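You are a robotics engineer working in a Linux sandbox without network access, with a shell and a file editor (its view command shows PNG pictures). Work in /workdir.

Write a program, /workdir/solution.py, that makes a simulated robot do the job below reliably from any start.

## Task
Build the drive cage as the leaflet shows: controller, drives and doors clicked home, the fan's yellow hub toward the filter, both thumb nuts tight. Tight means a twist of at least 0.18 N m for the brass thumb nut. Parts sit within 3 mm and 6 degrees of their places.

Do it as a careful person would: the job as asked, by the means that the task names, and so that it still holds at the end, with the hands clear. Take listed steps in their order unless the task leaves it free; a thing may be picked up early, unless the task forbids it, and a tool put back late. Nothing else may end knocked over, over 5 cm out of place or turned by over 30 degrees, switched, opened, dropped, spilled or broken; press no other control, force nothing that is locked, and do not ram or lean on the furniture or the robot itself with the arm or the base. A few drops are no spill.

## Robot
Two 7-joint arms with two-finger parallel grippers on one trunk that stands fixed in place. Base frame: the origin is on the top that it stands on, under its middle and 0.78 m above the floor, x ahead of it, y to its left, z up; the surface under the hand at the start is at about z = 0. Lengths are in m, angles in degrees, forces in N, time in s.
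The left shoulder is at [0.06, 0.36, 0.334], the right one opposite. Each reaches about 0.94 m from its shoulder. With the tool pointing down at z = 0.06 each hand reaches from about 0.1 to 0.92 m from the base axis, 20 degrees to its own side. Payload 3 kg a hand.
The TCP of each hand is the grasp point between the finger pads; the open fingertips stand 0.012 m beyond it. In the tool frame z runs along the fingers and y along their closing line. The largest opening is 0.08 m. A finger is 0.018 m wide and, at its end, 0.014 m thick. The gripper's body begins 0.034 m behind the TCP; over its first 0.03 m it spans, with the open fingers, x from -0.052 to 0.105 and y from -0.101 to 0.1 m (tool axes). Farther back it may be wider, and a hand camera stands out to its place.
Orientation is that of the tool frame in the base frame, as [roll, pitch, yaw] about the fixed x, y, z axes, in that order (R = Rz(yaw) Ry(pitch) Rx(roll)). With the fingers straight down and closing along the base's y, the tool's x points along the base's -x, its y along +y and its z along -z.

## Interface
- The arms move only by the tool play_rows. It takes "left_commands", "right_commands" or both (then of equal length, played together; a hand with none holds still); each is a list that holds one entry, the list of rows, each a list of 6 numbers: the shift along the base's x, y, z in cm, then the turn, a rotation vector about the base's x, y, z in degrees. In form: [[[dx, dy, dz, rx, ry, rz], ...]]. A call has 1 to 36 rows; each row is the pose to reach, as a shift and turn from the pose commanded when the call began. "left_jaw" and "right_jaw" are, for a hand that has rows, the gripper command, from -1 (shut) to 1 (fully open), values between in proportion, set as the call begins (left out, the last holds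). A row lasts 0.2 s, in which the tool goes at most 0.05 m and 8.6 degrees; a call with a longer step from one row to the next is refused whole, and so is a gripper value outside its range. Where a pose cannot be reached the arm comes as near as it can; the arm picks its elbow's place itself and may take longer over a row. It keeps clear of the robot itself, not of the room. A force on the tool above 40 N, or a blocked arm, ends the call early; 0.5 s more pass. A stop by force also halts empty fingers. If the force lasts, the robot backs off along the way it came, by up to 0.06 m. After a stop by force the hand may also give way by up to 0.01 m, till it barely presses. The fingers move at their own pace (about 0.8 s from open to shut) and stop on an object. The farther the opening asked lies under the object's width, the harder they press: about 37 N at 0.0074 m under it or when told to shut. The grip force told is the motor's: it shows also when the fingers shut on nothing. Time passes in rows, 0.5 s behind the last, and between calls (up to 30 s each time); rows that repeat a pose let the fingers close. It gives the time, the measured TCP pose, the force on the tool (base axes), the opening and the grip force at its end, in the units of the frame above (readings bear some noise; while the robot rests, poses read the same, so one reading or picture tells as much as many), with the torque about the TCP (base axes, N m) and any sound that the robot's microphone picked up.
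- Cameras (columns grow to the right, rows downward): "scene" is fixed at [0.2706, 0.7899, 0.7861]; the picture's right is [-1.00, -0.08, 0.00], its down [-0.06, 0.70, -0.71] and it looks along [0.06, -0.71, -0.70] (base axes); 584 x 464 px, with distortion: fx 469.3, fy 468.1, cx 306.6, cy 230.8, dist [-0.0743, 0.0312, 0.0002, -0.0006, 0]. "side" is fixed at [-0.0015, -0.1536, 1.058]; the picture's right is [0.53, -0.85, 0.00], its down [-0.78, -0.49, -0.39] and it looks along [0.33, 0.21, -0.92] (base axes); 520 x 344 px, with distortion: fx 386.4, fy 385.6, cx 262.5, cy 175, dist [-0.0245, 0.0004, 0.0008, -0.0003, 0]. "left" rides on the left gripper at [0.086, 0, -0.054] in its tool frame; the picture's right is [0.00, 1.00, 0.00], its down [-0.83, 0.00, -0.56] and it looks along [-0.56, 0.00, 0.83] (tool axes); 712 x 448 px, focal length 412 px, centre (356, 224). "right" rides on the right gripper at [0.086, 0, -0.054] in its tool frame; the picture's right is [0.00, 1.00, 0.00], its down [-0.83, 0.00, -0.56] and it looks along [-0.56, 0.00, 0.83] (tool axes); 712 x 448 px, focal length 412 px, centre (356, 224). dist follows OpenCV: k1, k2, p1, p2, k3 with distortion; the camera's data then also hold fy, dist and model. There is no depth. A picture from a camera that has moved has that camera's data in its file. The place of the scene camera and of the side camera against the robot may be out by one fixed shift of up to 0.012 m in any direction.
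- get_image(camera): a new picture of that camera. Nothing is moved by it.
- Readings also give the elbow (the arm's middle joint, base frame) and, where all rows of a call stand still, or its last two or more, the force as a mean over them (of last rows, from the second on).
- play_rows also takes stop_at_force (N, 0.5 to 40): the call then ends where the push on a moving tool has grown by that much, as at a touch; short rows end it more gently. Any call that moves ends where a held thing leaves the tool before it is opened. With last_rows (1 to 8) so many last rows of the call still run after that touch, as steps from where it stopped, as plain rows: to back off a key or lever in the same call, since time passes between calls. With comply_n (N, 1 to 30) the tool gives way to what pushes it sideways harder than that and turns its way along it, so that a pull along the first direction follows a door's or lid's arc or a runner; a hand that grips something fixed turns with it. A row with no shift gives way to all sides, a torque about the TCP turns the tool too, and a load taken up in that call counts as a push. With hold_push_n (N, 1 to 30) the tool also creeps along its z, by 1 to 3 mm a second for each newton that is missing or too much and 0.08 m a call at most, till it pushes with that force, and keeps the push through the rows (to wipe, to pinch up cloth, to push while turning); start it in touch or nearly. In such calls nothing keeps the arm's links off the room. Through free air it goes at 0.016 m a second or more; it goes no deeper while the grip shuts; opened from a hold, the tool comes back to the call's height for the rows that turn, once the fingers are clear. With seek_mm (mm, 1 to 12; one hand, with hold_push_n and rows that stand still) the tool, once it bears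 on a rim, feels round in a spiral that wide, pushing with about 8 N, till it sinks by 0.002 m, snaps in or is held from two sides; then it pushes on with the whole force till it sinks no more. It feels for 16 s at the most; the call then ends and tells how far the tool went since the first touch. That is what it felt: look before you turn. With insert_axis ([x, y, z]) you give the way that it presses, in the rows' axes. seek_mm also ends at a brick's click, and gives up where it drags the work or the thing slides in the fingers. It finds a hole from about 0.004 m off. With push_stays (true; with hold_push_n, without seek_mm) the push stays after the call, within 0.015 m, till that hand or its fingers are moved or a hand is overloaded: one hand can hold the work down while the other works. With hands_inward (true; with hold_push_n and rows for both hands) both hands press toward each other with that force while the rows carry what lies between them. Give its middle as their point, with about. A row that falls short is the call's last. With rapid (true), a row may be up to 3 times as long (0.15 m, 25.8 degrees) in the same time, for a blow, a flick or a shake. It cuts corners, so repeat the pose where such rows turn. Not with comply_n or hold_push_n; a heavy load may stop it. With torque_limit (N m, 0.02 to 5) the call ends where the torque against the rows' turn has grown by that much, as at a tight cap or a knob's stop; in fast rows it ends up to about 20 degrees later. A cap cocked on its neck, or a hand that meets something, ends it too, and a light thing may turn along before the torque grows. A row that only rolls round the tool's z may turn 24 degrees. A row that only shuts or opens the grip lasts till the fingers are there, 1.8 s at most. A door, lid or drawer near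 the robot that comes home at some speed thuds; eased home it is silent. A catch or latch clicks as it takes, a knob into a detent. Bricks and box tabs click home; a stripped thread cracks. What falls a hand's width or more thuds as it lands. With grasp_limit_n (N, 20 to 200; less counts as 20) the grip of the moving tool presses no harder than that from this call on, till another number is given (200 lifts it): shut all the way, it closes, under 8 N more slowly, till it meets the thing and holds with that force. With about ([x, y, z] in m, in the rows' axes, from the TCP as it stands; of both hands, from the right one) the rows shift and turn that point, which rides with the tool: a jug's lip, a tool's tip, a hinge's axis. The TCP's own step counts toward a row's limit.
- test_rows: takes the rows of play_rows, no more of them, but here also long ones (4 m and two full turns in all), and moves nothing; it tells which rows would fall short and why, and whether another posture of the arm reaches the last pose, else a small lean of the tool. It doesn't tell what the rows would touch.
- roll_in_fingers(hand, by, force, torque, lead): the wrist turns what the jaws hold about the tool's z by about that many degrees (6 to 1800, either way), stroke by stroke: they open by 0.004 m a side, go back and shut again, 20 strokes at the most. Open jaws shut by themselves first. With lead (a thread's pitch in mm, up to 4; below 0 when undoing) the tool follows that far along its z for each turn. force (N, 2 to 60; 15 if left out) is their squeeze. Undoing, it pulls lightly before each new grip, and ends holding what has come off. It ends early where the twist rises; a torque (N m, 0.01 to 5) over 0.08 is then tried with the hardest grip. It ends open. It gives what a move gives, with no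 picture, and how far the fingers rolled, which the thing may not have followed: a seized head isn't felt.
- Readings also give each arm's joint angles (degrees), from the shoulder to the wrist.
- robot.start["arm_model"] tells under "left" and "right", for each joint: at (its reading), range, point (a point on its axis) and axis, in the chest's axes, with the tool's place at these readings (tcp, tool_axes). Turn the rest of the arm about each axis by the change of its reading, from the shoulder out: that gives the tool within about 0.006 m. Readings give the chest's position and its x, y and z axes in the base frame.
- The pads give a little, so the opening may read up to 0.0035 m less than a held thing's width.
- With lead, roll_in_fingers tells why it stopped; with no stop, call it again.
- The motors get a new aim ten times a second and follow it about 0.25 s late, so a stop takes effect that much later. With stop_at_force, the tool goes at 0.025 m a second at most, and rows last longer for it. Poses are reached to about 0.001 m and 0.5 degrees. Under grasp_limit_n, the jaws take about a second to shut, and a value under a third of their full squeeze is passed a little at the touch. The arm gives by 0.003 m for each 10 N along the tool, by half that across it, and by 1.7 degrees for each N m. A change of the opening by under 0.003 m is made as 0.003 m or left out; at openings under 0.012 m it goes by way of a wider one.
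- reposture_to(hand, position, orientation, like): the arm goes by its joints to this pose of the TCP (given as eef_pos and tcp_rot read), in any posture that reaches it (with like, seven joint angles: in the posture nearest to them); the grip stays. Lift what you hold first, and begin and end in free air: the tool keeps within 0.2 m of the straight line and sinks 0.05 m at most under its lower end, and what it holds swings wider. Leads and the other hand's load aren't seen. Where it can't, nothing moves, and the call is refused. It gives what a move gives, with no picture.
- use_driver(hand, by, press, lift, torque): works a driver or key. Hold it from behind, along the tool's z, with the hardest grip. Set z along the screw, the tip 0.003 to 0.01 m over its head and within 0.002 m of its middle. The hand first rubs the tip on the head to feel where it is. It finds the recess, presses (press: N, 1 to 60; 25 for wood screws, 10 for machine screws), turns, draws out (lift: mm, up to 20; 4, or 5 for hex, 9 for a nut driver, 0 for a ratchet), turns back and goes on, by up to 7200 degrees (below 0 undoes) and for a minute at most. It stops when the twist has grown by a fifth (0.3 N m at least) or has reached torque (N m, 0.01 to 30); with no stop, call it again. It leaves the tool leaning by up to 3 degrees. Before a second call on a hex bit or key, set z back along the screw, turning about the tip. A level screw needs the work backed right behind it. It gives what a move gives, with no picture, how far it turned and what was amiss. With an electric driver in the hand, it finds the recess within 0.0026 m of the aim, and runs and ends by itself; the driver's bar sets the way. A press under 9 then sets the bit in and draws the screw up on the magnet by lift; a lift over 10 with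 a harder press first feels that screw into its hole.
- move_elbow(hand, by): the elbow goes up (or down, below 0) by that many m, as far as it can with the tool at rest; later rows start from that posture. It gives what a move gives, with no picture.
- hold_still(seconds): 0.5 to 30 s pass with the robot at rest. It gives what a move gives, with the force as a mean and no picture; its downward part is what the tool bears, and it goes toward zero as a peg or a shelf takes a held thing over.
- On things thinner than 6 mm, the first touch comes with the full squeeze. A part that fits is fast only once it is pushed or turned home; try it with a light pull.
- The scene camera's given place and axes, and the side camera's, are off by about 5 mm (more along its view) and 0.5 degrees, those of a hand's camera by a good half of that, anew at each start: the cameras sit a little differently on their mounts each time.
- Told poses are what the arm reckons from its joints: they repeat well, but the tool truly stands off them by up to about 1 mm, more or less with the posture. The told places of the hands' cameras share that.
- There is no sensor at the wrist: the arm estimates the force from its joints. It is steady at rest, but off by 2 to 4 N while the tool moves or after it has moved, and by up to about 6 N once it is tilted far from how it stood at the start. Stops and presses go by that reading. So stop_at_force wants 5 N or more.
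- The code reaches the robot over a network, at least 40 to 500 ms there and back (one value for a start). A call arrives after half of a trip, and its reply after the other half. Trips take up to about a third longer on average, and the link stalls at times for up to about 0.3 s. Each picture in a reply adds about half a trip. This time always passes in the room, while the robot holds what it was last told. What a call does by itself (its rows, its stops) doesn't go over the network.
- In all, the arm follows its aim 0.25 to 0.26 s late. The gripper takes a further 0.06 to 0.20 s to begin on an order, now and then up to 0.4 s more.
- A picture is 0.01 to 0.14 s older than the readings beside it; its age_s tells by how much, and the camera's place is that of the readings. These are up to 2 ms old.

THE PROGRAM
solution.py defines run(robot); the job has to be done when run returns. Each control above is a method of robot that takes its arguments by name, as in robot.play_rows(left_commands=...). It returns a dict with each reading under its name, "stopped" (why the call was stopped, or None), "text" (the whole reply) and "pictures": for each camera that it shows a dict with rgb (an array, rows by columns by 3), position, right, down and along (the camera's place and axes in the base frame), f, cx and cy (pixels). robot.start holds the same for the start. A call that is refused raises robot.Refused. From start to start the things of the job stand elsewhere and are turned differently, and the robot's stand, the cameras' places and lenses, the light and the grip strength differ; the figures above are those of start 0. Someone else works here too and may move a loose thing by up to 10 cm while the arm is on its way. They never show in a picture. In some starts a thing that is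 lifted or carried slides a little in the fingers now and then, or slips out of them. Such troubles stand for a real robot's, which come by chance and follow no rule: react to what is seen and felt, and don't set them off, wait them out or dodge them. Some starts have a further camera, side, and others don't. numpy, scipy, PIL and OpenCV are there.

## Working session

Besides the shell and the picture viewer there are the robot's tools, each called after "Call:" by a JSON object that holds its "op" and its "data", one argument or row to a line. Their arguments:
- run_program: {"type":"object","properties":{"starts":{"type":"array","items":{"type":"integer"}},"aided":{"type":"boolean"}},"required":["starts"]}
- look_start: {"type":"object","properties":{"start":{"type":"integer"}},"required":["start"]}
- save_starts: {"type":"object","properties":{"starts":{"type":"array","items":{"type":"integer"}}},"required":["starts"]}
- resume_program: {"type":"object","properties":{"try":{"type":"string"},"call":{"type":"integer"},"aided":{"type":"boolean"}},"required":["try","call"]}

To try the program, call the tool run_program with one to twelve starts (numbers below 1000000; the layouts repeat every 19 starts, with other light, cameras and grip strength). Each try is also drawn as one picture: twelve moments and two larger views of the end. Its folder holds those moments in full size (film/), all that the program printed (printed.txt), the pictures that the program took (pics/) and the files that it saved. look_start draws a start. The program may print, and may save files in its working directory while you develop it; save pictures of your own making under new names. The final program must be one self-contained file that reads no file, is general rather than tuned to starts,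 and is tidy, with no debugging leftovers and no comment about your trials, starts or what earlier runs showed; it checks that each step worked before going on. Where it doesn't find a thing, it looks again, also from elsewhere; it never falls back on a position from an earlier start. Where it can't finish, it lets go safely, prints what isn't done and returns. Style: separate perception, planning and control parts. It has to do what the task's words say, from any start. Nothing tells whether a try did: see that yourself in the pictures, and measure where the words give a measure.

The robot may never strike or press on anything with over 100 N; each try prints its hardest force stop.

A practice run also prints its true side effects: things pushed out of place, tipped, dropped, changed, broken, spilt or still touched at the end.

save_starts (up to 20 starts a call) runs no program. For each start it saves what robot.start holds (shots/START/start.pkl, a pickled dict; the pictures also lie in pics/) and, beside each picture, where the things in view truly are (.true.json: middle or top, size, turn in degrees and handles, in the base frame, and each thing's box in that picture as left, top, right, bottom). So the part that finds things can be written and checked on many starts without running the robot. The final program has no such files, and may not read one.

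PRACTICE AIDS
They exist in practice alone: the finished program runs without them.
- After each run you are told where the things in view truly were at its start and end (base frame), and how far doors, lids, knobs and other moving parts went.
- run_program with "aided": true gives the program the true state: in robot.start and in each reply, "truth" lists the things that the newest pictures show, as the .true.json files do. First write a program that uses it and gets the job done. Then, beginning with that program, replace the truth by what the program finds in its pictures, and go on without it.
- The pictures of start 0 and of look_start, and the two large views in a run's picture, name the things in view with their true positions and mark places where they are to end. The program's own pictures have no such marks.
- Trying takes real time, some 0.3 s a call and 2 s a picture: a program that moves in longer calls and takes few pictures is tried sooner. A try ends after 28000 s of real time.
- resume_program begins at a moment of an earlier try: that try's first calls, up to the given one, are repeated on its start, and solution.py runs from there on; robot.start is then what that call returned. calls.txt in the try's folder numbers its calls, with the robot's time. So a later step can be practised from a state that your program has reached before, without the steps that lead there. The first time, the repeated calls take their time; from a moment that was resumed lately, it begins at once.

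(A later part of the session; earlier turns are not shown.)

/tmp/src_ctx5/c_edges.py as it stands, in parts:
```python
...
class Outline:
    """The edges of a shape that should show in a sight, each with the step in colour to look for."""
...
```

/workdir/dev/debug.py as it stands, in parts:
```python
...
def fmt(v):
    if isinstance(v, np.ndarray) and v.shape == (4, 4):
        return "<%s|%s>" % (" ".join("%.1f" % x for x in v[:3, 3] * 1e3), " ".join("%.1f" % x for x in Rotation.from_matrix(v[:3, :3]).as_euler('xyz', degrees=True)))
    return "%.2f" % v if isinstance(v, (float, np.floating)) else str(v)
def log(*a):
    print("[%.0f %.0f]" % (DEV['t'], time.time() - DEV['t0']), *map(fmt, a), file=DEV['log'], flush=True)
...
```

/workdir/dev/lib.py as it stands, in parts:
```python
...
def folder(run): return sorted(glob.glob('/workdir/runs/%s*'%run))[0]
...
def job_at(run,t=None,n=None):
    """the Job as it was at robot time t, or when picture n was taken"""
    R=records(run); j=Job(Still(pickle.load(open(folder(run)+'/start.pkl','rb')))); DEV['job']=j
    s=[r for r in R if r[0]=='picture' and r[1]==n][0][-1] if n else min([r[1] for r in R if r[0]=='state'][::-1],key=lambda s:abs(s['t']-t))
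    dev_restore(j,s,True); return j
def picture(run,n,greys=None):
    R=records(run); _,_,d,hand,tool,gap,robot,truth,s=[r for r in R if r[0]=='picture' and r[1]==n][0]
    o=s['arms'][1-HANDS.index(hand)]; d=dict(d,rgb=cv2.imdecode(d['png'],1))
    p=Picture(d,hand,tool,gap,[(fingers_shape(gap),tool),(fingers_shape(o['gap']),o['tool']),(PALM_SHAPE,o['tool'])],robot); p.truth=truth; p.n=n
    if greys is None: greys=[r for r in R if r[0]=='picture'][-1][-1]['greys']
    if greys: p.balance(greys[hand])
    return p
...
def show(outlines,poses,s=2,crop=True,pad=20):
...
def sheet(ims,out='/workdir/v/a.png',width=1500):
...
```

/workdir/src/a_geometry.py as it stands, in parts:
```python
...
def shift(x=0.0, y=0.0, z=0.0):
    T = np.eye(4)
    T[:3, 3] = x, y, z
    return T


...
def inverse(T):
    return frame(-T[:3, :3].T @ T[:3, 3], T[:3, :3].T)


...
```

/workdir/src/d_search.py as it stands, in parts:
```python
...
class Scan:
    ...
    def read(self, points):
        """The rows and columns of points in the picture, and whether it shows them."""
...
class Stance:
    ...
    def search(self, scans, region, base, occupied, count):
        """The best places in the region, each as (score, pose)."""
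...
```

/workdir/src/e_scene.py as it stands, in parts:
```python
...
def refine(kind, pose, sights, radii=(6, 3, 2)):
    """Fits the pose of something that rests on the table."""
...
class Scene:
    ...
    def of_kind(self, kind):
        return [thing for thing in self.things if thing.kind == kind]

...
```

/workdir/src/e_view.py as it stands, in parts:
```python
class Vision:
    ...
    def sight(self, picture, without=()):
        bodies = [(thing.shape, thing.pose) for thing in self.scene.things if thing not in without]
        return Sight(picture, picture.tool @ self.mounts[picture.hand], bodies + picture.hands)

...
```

```bash
cd /workdir && export OMP_NUM_THREADS=1; grep -E " pic " runs/028_start4/log.txt | awk -F'[][ ]+' '$2>=562 && $2<=570'; grep -B3 "track nut" runs/028_start6/log.txt runs/028_start2/log.txt | grep pic | tr '\n' ';' | sed 's/runs.028_//g; s/.log.txt//g'; cat > /tmp/a.py <<'E'
exec(open('/workdir/dev/lib.py').read())
ims=[]
run='028_start4'
n=[int(l.split()[-2]) for l in open(folder(run)+'/log.txt') if ' pic ' in l and l.startswith('[566')][0]
p=picture(run,n); j=job_at(run,n=n); arm=[a for a in j.arms if a.load][0]; th=arm.load; s=j.vision.sight(p,[th]); o=Outline(th.shape,th.pose,s); o.search(th.pose,2)
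print(fmt(th.pose),[t for t in p.truth if t['name']=='bay door' and t['centre'][2]>.15]); ims.append(show([o],[th.pose],s=1.3,pad=70))
for run in ('028_start6','028_start2','028_start1'):
    L=open(folder(run)+'/log.txt').read().split('\n'); ns=[int(L[i-1].split()[-2]) for i,l in enumerate(L) if 'track nut' in l and ' pic ' in L[i-1]]
    for n in ns[-4:]:
        p=picture(run,n); j=job_at(run,n=n); c=[t for t in p.truth if t['name']=='brass thumb nut' and t['centre'][2]<.05]
        if not c: continue
        t=min(c,key=lambda t:np.linalg.norm(p.tool[:3,3]-t['centre'])); T=shift(*t['centre'])@shift(z=-.0005); s=j.vision.sight(p,j.scene.of_kind('nut'))
        f=refine('nut',T,[s],(4,2,2)); d=np.linalg.norm(s.camera[:3,3]-T[:3,3]); print(run,n,t['size'],'%.2f'%f.support,f.count,fmt(inverse(T)@f.pose))
        ims.append(show(f.outlines,[f.pose],s=int(d*17),pad=12))
sheet(ims)
E
python3 /tmp/a.py
```

```text
[566 422]     pic 88 right
[570 425]     pic 89 right
start6-[1087 635] pick nut right <591.8 -361.9 7.7|4.3 -0.5 3.9> hold <0.0 0.0 7.5|-180.0 0.0 -120.0> 0.04;start6-[1093 637]     pic 143 right;start6-[1100 639]     pic 144 right;start6-[1112 644]     pic 146 right;start6-[1112 645] pick nut right <532.6 -393.5 6.5|0.1 0.2 -2.7> hold <0.0 0.0 7.5|180.0 0.0 -150.0> 0.04;start6-[1116 647]     pic 147 right;start6-[1125 650]     pic 149 right;start6-[1125 652] pick nut right <533.1 -393.5 6.5|0.1 0.1 4.8> hold <0.0 0.0 7.5|180.0 0.0 -150.0> 0.04;start6-[1129 653]     pic 150 right;start6-[1136 656]     pic 151 right;start6-[1369 764]     pic 162 left;start6-[1376 766]     pic 163 left;start2-[1029 668] pick nut right <528.6 -257.2 6.0|1.7 1.8 7.9> hold <0.0 0.0 10.0|180.0 0.0 180.0> 0.04;start2-[1033 669]     pic 150 right;start2-[1039 671]     pic 151 right;start2-[1245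 781] pick nut right <330.7 -112.9 4.3|9.9 1.1 5.4> hold <-0.3 -4.4 16.6|179.3 10.1 -80.1> 0.04;start2-[1255 784]     pic 162 right;start2-[1266 789]     pic 164 right;start2-[1266 797] pick nut right <331.2 -114.0 6.4|0.2 0.1 5.8> hold <-0.0 -3.6 13.6|-179.9 19.8 -80.0> 0.04;start2-[1278 800]     pic 165 right;start2-[1284 814] pick nut right <331.1 -114.6 6.5|0.0 0.0 5.8> hold <-0.0 -3.6 13.5|-180.0 20.0 -80.0> 0.04;start2-[1293 817]     pic 166 right;start2-[1304 825]     pic 167 right;start2-[1310 837] pick nut right <331.4 -116.3 8.0|-2.2 0.0 5.8> hold <-0.0 -4.1 13.8|179.6 22.2 -100.1> 0.04;start2-[1317 839]     pic 168 right;start2-[1324 849]     pic 169 right;start2-[1349 863] pick nut right <510.0 -70.0 6.5|0.0 0.0 0.0> hold <0.0 0.0 7.5|-180.0 0.0 -120.0> 0.04;start2-[1352 864]     pic 170 right;start2-[1358 866]     pic 171 right;<539.8 -390.9 201.6|-70.4 -89.6 99.7> [{'name': 'bay door', 'centre': [0.539, -0.392, 0.187], 'size': [0.022, 0.08, 0.029], 'yaw': 35.0, 'tilt': 41, 'foot_top_z': [0.167, 0.207]}]
028_start6 150 [0.026, 0.026, 0.013] 0.60 38 <-1.3 -0.7 -0.5|-1.2 2.4 0.3>
028_start6 151 [0.026, 0.026, 0.013] 0.87 68 <-0.9 -0.7 -0.3|-0.7 1.0 2.2>
028_start6 162 [0.026, 0.026, 0.013] 0.74 52 <0.3 -0.8 -1.7|-0.1 2.5 -2.1>
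028_start6 163 [0.026, 0.026, 0.013] 0.85 66 <-0.2 -0.5 0.2|-0.2 2.2 -5.6>
028_start2 168 [0.026, 0.026, 0.013] 0.67 48 <-0.1 0.7 -1.7|-0.5 -0.5 4.1>
028_start2 169 [0.026, 0.026, 0.013] 0.66 46 <-0.3 -0.2 -0.4|-0.8 0.1 -0.0>
028_start2 170 [0.026, 0.026, 0.013] 0.61 41 <-0.1 0.2 -1.4|-0.2 1.7 -0.7>
028_start2 171 [0.026, 0.026, 0.013] 0.83 63 <-0.3 0.6 -0.4|-1.4 0.6 -5.4>
028_start1 161 [0.026, 0.026, 0.013] 0.97 75 <-0.1 0.5 -0.4|2.1 -1.1 1.9>
028_start1 162 [0.026, 0.026, 0.013] 0.96 51 <-0.6 -0.3 -4.5|-1.7 0.6 3.1>
028_start1 163 [0.026, 0.026, 0.013] 0.77 54 <-0.1 0.4 -2.6|0.4 2.6 -2.8>
028_start1 164 [0.026, 0.026, 0.013] 0.84 65 <0.1 0.2 -0.5|0.4 0.7 7.7>
```

View /workdir/v/a.png

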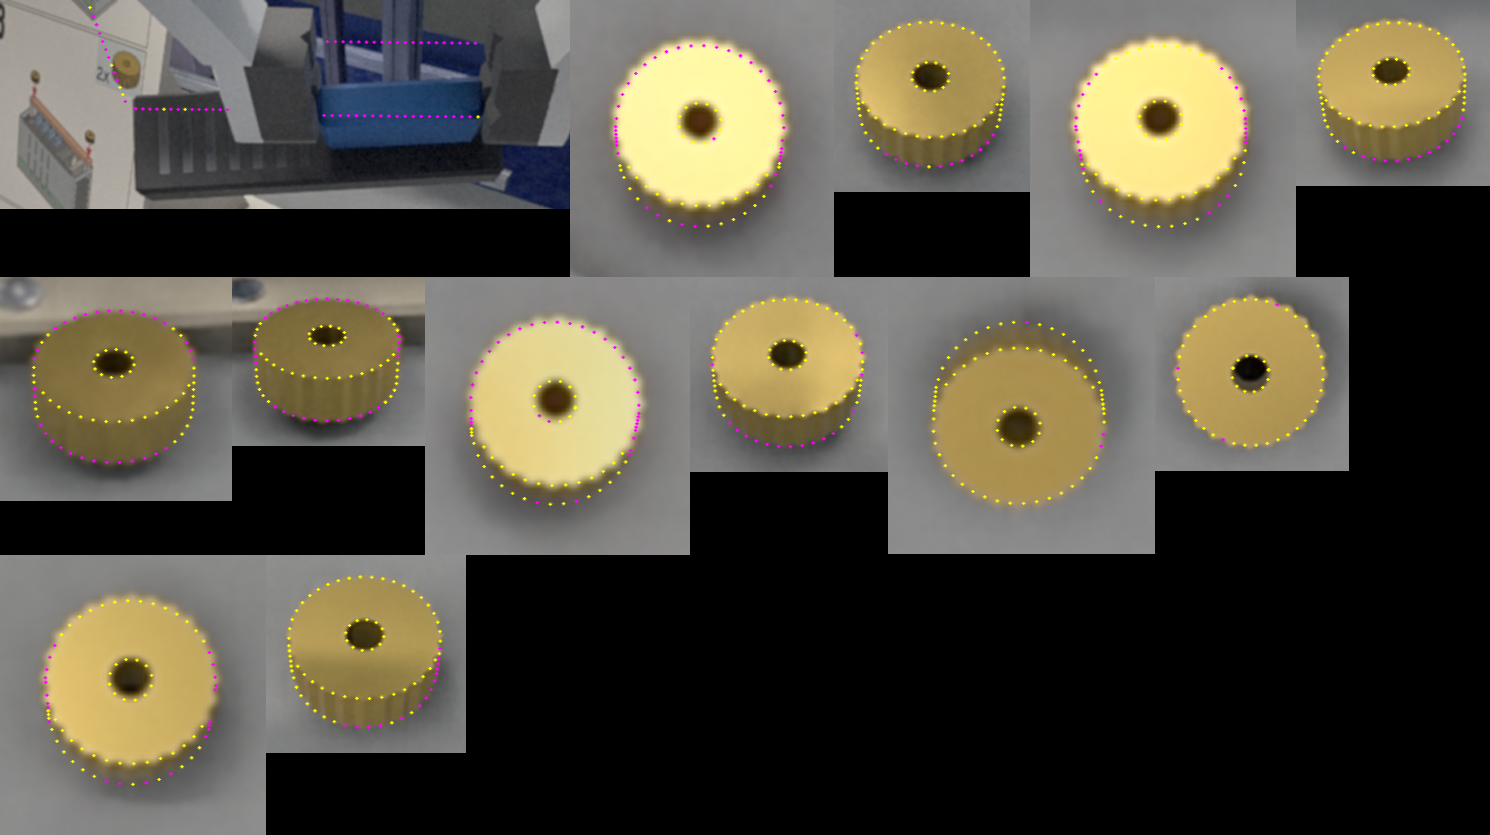

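```bash
cd /workdir; wc -l src/*.py dev/*.py dev/*.sh; cat src/a_geometry.py src/b_shapes.py
```

```text
   273 src/a_geometry.py
   105 src/b_shapes.py
   226 src/c_edges.py
   219 src/d_search.py
   161 src/e_scene.py
   157 src/e_view.py
   108 src/f_kinematics.py
    64 src/g_clearance.py
   119 src/h_grasps.py
   402 src/i_planner.py
   217 src/j_motion.py
   433 src/k_job.py
    48 dev/ba.py
    43 dev/base.py
     6 dev/build.py
    76 dev/debug.py
    11 dev/ed.py
    48 dev/exp.py
    91 dev/lib.py
    28 dev/mkstates.py
    16 dev/mont.py
   182 dev/sim.py
     7 dev/t_final.py
    19 dev/t_held.py
    12 dev/t_survey.py
    38 dev/tools.py
     8 dev/truth.py
    26 dev/why.py
     3 dev/x_survey.py
     3 dev/lg.sh
     4 dev/par.sh
     3 dev/rs.sh
  3156 total
"""Builds the drive cage: controller, drives, fan, filter, doors, lock bar and thumb nuts.

The file has four parts: geometry and the shapes of the parts, perception (the hand cameras and
model fitting), planning (kinematics, clearance, grasps) and control (motions and the job itself).
Lengths are in metres and angles in degrees, except that shapes are written in millimetres.
"""
import copy
import functools
import heapq
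import itertools

import cv2
import numpy as np
from scipy import ndimage
from scipy.spatial import ConvexHull
from scipy.spatial.transform import Rotation

MM = 1e-3
HANDS = ("left", "right")


# ======================================================================================
# Geometry
# ======================================================================================

def unit(v):
    v = np.asarray(v, float)
    return v / np.maximum(np.linalg.norm(v, axis=-1, keepdims=True), 1e-12)


def shift(x=0.0, y=0.0, z=0.0):
    T = np.eye(4)
    T[:3, 3] = x, y, z
    return T


def turn(axis, degrees):
    """The pose that turns about "x", "y" or "z"."""
    i, j = {"x": (1, 2), "y": (2, 0), "z": (0, 1)}[axis]
    c, s = np.cos(np.radians(degrees)), np.sin(np.radians(degrees))
    T = np.eye(4)
    T[i, i], T[i, j], T[j, i], T[j, j] = c, -s, s, c
    return T


def frame(position, rotation):
    T = np.eye(4)
    T[:3, :3], T[:3, 3] = rotation, position
    return T


def inverse(T):
    return frame(-T[:3, :3].T @ T[:3, 3], T[:3, :3].T)


def carry(T, points):
    return np.asarray(points) @ T[:3, :3].T + T[:3, 3]


def twist(step):
    """The pose for a shift and a rotation vector (radians)."""
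    return frame(step[:3], cv2.Rodrigues(np.array(step[3:6], float))[0])


def rotation_vector(R):
    return Rotation.from_matrix(R).as_rotvec()


def gap_between(A, B):
    """How far two poses are apart: metres and degrees."""
    cosine = (np.trace(A[:3, :3].T @ B[:3, :3]) - 1) / 2
    return np.linalg.norm(A[:3, 3] - B[:3, 3]), np.degrees(np.arccos(np.clip(cosine, -1, 1)))


def blend(A, B, shares):
    """Poses on the straight way from A to B."""
    spin = rotation_vector(B[:3, :3] @ A[:3, :3].T)
    return [frame(A[:3, 3] + s * (B[:3, 3] - A[:3, 3]), cv2.Rodrigues(s * spin)[0] @ A[:3, :3])
            for s in shares]


def swivelled(T, degrees, about=None):
    """A pose turned about the vertical through a point, or through its own origin."""
    pivot = shift(*(T[:3, 3] if about is None else about))
    return pivot @ turn("z", degrees) @ inverse(pivot) @ T


def tilt_of(T):
    return np.degrees(np.arccos(np.clip(T[2, 2], -1, 1)))


def heading(T):
    return np.degrees(np.arctan2(T[1, 0], T[0, 0]))


class Solid:
    """A convex body of one colour. `bevel` is the radius of its edges; `plain` edges are not fitted."""

    def __init__(self, corners_mm, colour, bevel=0.0, plain=False):
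        self.corners = np.array(corners_mm, float) * MM
        self.colour, self.bevel, self.plain = colour, bevel * MM, plain
        hull = ConvexHull(self.corners)
        planes = np.unique(np.round(hull.equations, 7) + 0.0, axis=0)
        self.normals, self.offsets = planes[:, :3], -planes[:, 3]
        self.centre = (self.corners.min(0) + self.corners.max(0)) / 2
        self.radius = np.linalg.norm(self.corners - self.centre, axis=1).max()
        on = np.abs(self.corners @ self.normals.T - self.offsets) < 1e-6
        self.edges = []
        for a, b in itertools.combinations(range(len(planes)), 2):
            ends = self.corners[on[:, a] & on[:, b]]
            if len(ends) == 2:
                self.edges.append((ends[0], ends[1], a, b))


def box(xs, ys, zs, colour, **more):
    return Solid(list(itertools.product(xs, ys, zs)), colour, **more)


def prism(outline, axis, span, colour, **more):
    """An outline in the two other axes, drawn out along axis 0, 1 or 2."""
    return Solid([np.insert(np.array(p, float), axis, w) for p in outline for w in span], colour, **more)


def disc(centre, radius, axis, span, colour, sides=16, **more):
    angles = np.arange(sides) * 2 * np.pi / sides
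    reach = radius * 2 / (1 + np.cos(np.pi / sides))
    return prism(np.array(centre) + reach * np.c_[np.cos(angles), np.sin(angles)], axis, span, colour, **more)


def pm(half):
    return -half, half


def clipped(a, b, corner):
    """The outline of a rectangle with half sides a and b and cut corners."""
    return [(s * (a - c), t * (b - corner + c)) for s in (-1, 1) for t in (-1, 1) for c in (0, corner)]


class Shape:
    """A rigid thing made of solids, with points along its edges for fitting it to pictures."""

    def __init__(self, solids, spacing=1.5):
        self.solids = solids
        self.corners = np.vstack([s.corners for s in solids])
        self.centre = (self.corners.min(0) + self.corners.max(0)) / 2
        self.radius = np.linalg.norm(self.corners - self.centre, axis=1).max()
        rows = []
        for index, solid in enumerate(solids):
            for start, end, a, b in ([] if solid.plain else solid.edges):
                length = np.linalg.norm(end - start)
                usable = length - 2 * solid.bevel
                if usable < 0.6 * MM:
                    continue
                count = max(1, int(usable / (spacing * MM)))
                for share in (solid.bevel + usable * (np.arange(count) + 0.5) / count) / length:
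                    rows.append(np.r_[start + share * (end - start), (end - start) / length,
                                      solid.normals[a], solid.normals[b], solid.bevel, index, a, b])
        rows = np.array(rows).reshape(-1, 16)
        self.points, self.tangents = rows[:, 0:3], rows[:, 3:6]
        self.side_a, self.side_b = rows[:, 6:9], rows[:, 9:12]
        self.bevels, self.owners, self.faces = rows[:, 12], rows[:, 13].astype(int), rows[:, 14:].astype(int)

    def cast(self, origin, rays):
        """For unit rays from one point: distance, solid (-1 for none) and normal of the first hit."""
        depth, which, normal = np.full(len(rays), np.inf), np.full(len(rays), -1), np.zeros((len(rays), 3))
        for index, solid in enumerate(self.solids):
            to_centre = solid.centre - origin
            near = np.flatnonzero(to_centre @ to_centre - (rays @ to_centre) ** 2 <= solid.radius ** 2)
            if not len(near):
                continue
            slope = rays[near] @ solid.normals.T
            slope[slope == 0] = 1e-12
            reach = (solid.offsets - solid.normals @ origin) / slope
            entries = np.where(slope < 0, reach, -np.inf)
            face, entry = entries.argmax(1), entries.max(1)
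            hit = (entry < np.where(slope > 0, reach, np.inf).min(1)) & (entry > 0) & (entry < depth[near])
            depth[near[hit]], which[near[hit]], normal[near[hit]] = entry[hit], index, solid.normals[face[hit]]
        return depth, which, normal


class Boxes:
    """A set of rounded boxes. Each has a core (its centre, its axes as columns, its half sides) and a skin."""

    def __init__(self, centres, axes, halves, skins):
        self.centres, self.axes = centres.reshape(-1, 3), axes.reshape(-1, 3, 3)
        self.halves, self.skins = halves.reshape(-1, 3), skins

    def __len__(self):
        return len(self.skins)

    def __add__(self, other):
        return Boxes(np.concatenate([self.centres, other.centres]), np.concatenate([self.axes, other.axes]),
                     np.concatenate([self.halves, other.halves]), np.concatenate([self.skins, other.skins]))

    @classmethod
    def spanning(cls, *spans_mm, rounding=0.0):
        """Upright boxes, each given by its three ranges, with edges of that radius."""
        spans = np.array(spans_mm, float).reshape(-1, 3, 2) * MM
        return cls(spans.mean(2), np.tile(np.eye(3), (len(spans), 1, 1)), np.ptp(spans, axis=2) / 2 - rounding * MM,
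                   np.full(len(spans), rounding * MM))

    @classmethod
    def dots(cls, points):
        return cls.spanning(*np.stack([points, points], -1) / MM)

    @classmethod
    def around(cls, shape):
        return cls.spanning(*[np.c_[s.corners.min(0), s.corners.max(0)] / MM for s in shape.solids])

    def grown(self, margin_mm):
        return Boxes(self.centres, self.axes, self.halves, self.skins + margin_mm * MM)

    def pick(self, which):
        return Boxes(self.centres[which], self.axes[which], self.halves[which], self.skins[which])

    def at(self, poses):
        """The set placed at one pose, or one copy at each of many."""
        poses = np.reshape(poses, (-1, 4, 4))
        centres = np.einsum("nab,mb->nma", poses[:, :3, :3], self.centres) + poses[:, None, :3, 3]
        return Boxes(centres, poses[:, None, :3, :3] @ self.axes, np.tile(self.halves, (len(poses), 1)),
                     np.tile(self.skins, len(poses)))

    def corners(self):
        signs, outer = np.array(list(itertools.product((-1, 1), repeat=3))), self.halves + self.skins[:, None]
        return self.centres[:, None] + (signs * outer[:, None]) @ self.axes.transpose(0, 2, 1)

    def bounds(self):
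        """The lowest and the highest x, y and z of each box."""
        reach = np.einsum("nab,nb->na", np.abs(self.axes), self.halves) + self.skins[:, None]
        return self.centres - reach, self.centres + reach

    def bottom(self):
        return self.bounds()[0][:, 2].min()

    def nearest(self, points):
        """For each box the point of its core that is nearest to its own one of the points."""
        local = np.clip(np.einsum("na,nab->nb", points - self.centres, self.axes), -self.halves, self.halves)
        return self.centres + np.einsum("nab,nb->na", self.axes, local)

    def clearances(self, other, far=0.03):
        """For each box the gap to the nearest of `other`: at most `far`, and below zero where they overlap."""
        (low, high), (other_low, other_high) = self.bounds(), other.bounds()
        close = np.ones((len(self), len(other)), bool)
        for axis in range(3):
            close &= (low[:, axis, None] - far < other_high[:, axis]) & (high[:, axis, None] + far > other_low[:, axis])
        pairs, result = np.argwhere(close), np.full(len(self), far, float)
        for first in range(0, len(pairs), 5000):
            i, j = pairs[first:first + 5000].T
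            np.minimum.at(result, i, self.pick(i).gaps_to(other.pick(j)))
        return result

    def gaps_to(self, other):
        """The gap between each box and its own one of the other set, by separating axes."""
        own = self.centres
        for _ in range(3):
            across = other.nearest(own)
            own = self.nearest(across)
        a, b = self.axes.transpose(0, 2, 1), other.axes.transpose(0, 2, 1)
        normals = unit(np.concatenate([a, b, np.cross(a[:, :, None], b[:, None]).reshape(-1, 9, 3),
                                       (across - own)[:, None]], 1))
        gaps = (np.abs(normals @ (other.centres - self.centres)[..., None])
                - np.abs(normals @ self.axes) @ self.halves[..., None]
                - np.abs(normals @ other.axes) @ other.halves[..., None])[..., 0]
        return np.where(np.sum(normals ** 2, 2) > 0.5, gaps, -1).max(1) - self.skins - other.skins

    def clearance(self, other, far=0.03):
        return self.clearances(other, far).min(initial=far)

    def clears(self, other, margin=0.0):
        return self.clearance(other, far=max(margin, 0.0) + 1e-6) > margin


NO_BOXES = Boxes.spanning()


# --- The shapes. The cage's x runs from the controller to the filter, its y to the studs' side and
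# --- its z up from the table. Each part has the cage's axes when it is in place.

COLOURS = {  # as an upward face looks where the table shows as TABLE_GREY
    "black": (42, 41, 42), "slate": (58, 58, 61), "green": (54, 138, 68), "red": (120, 38, 34),
    "yellow": (170, 145, 28), "white": (180, 175, 165), "blue": (42, 85, 154), "orange": (180, 86, 42),
    "brass": (120, 95, 35), "steel": (111, 116, 128), "silver": (150, 150, 152), "grey": (128, 128, 130),
    "tan": (100, 92, 75), "shade": (19, 24, 21), "finger": (200, 205, 210), "paper": (200, 188, 172),
}
TABLE_GREY = 102.0
RIM, POST_TOP, STUD_TOP = 128.0, 135.8, 156.0
STUDS = ((-100.0, 22.0), (100.0, 22.0))
BAYS = (-50.0, -26.0, -2.0, 22.0)
GUIDES = [(-76.0, 2.2, "red")] + [(x, 7.6, "green") for x in BAYS] + [(52.0, 15.6, "yellow"), (80.0, 5.6, "white")]


def cage_shape():
    solids = [box(pm(104), pm(38), (10, 18), "shade", plain=True), box(pm(124), pm(52), (0, 10), "tan", plain=True)]
    for s in (-1, 1):
        solids += [box(pm(106), (38 * s, 40 * s), (10, RIM - 1.7), "steel"),
                   box((104 * s, 106 * s), pm(38), (10, RIM - 1.7), "steel"),
                   prism([(35.4 * s, 122), (35.4 * s, 126), (37.4 * s, RIM), (40.1 * s, RIM), (40.1 * s, 126.5),
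                          (38 * s, 122)], 0, pm(94), "black"),
                   box(pm(94), (37.8 * s, 38 * s), (18, 122), "shade", plain=True)]
        for (x, width, colour), t in itertools.product(GUIDES, (-1, 1)):
            inner, outer = x + t * width / 2, x + t * (width / 2 + 3.2)
            solids.append(prism([(inner, 18), (inner, RIM - 2.4), (inner + 2.2 * t, RIM - 0.1), (outer, RIM - 1.1),
                                 (outer, 18)], 1, (30.8 * s, 35.6 * s), colour))
    for x, y in STUDS:
        solids += [box((x - 6.5, x + 6.5), (y - 9, y + 9), (105, POST_TOP), "steel", bevel=0.8),
                   disc((x, y), 3, 2, (POST_TOP, STUD_TOP), "silver", sides=8, plain=True)]
    return Shape(solids, spacing=2.5)


def fingers_shape(gap):
    """Both fingers in the tool frame at an opening."""
    solids = []
    for s in (-1, 1):
        face = gap / MM / 2
        solids += [box(pm(9.2), (s * (face + 2.5), s * (face + 9.1)), (-3, 8.9), "black"),
                   box(pm(9.2), (s * face, s * (face + 2.5)), (-3, 8.9), "black", plain=True),
                   box(pm(9.2), (s * face, s * (face + 9.1)), (-7, -3), "black", plain=True),
                   box(pm(9.2), (s * (face + 9.1), s * (face + 13.7)), (-7, 8.9), "finger", plain=True),
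                   prism([(s * (face + 7), -6.5), (s * (face + 14), -6.5), (s * (face + 26), -24),
                          (s * (face + 26), -36), (s * (face + 16), -36), (s * (face + 16), -22)],
                         0, pm(10.5), "finger", plain=True)]
    return Shape(solids, spacing=1.0)


def rest_shape(half_length, half_width, height, *holders):
    """A plate with holders, each given by its x and y ranges."""
    return Shape([box(pm(half_length), pm(half_width), (0, 8), "grey")]
                 + [box(xs, ys, (8, height), "grey", plain=True) for xs, ys in holders], spacing=4)


CAGE = cage_shape()
SHAPES = {
    "cage": CAGE,
    "leaflet": Shape([prism([(-93, 0), (-90, 0), (53, 265), (50, 265)], 0, pm(210), "paper")], spacing=10),
    "drive rest": rest_shape(98, 50, 28, *[((x - 7, x + 7), pm(39)) for x in (-78, -43, -12, 18, 48, 78)]),
    "fan rest": rest_shape(105, 50, 20, ((66, 88), pm(39)), *[((x - 6.5, x + 6.5), pm(39)) for x in (-79, -43, -7, 29)]),
    "bar rest": rest_shape(120, 40, 15, *[((x - 4, x + 4), (7, 33)) for x in pm(61)]),
    "controller": Shape([box((-4, -2.4), pm(35), pm(55), "red"),
                         box((-2.4, 4), pm(19.5), (3, 52.5), "slate", plain=True)]),
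    "drive": Shape([box(pm(3.5), pm(35), pm(50), "slate", bevel=1.0),
                    box(pm(3.6), (-30, -14), (-46, 50.05), "green")]),
    "fan": Shape([prism(clipped(35, 35, 1.8), 0, pm(7.5), "slate", bevel=0.3),
                  disc((0, 0), 12.9, 0, (7, 7.55), "yellow")]),
    "filter": Shape([box(pm(2.5), pm(35), (-64, 45.5), "white", bevel=0.8),
                     box(pm(2.5), (-27.8, -4), (45.5, 64.2), "white", bevel=0.8),
                     box(pm(2.55), pm(28.8), (-5.7, 36.8), "slate"),
                     box(pm(2.55), pm(28.8), (-55, -12.8), "slate")]),
    "door": Shape([box(pm(11), pm(40), (-8.7, -0.9), "black", bevel=1.0),
                   box(pm(3.5), pm(34.7), (-14.5, -8.7), "black"),
                   box(pm(4), (-34.3, -2.3), (-0.9, 14.4), "blue", bevel=1.0)]),
    "bar": Shape([prism(clipped(110, 9, 1.2), 2, pm(4), "orange", bevel=0.3)]
                 + [disc((x, 0), 3.4, 2, pm(4.02), "shade", sides=12) for x in pm(100)]),
    "nut": Shape([disc((0, 0), 12.8, 2, (-2.5, 6.5), "brass", sides=20),
                  disc((0, 0), 6, 2, (-6.5, -2.5), "brass", sides=12, plain=True),
                  disc((0, 0), 3.3, 2, (6, 6.52), "shade", sides=12)]),
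}
RESTS = {"controller": ("drive rest", (42, 0)), "fan": ("fan rest", (-77, 0)), "bar": ("bar rest", (0, -20))}


class Place:
    """Where a part belongs in the cage's frame. It meets the cage at the height `mouth`, and may be let go
    up to `drop` above its place; `symmetries` are turns that leave it the same."""

    def __init__(self, kind, position, mouth, drop, clicks=False, symmetries=(np.eye(4),)):
        self.kind, self.pose, self.clicks, self.symmetries = kind, shift(*np.array(position) * MM), clicks, symmetries
        self.entry = mouth * MM - SHAPES[kind].corners[:, 2].min() - self.pose[2, 3]
        self.drop = drop * MM


def leaflet_places():
    """All places in the leaflet's order."""
    return ([Place("controller", (-72.8, 0, 75), RIM, 80, clicks=True)]
            + [Place("drive", (x, 0, 70), RIM, 80, clicks=True) for x in BAYS]
            + [Place("fan", (52, 0, 97), RIM, 40), Place("filter", (80, 0, 84), RIM, 80)]
            + [Place("door", (x, 0, 136.7), RIM, 0, clicks=True) for x in BAYS]
            + [Place("bar", (0, STUDS[0][1], POST_TOP + 4), STUD_TOP, 9, symmetries=(np.eye(4), turn("z", 180)))]
            + [Place("nut", (x, y, POST_TOP + 14.5), STUD_TOP, 6, symmetries=[turn("z", a) for a in range(0, 360, 30)])
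               for x, y in STUDS])
```

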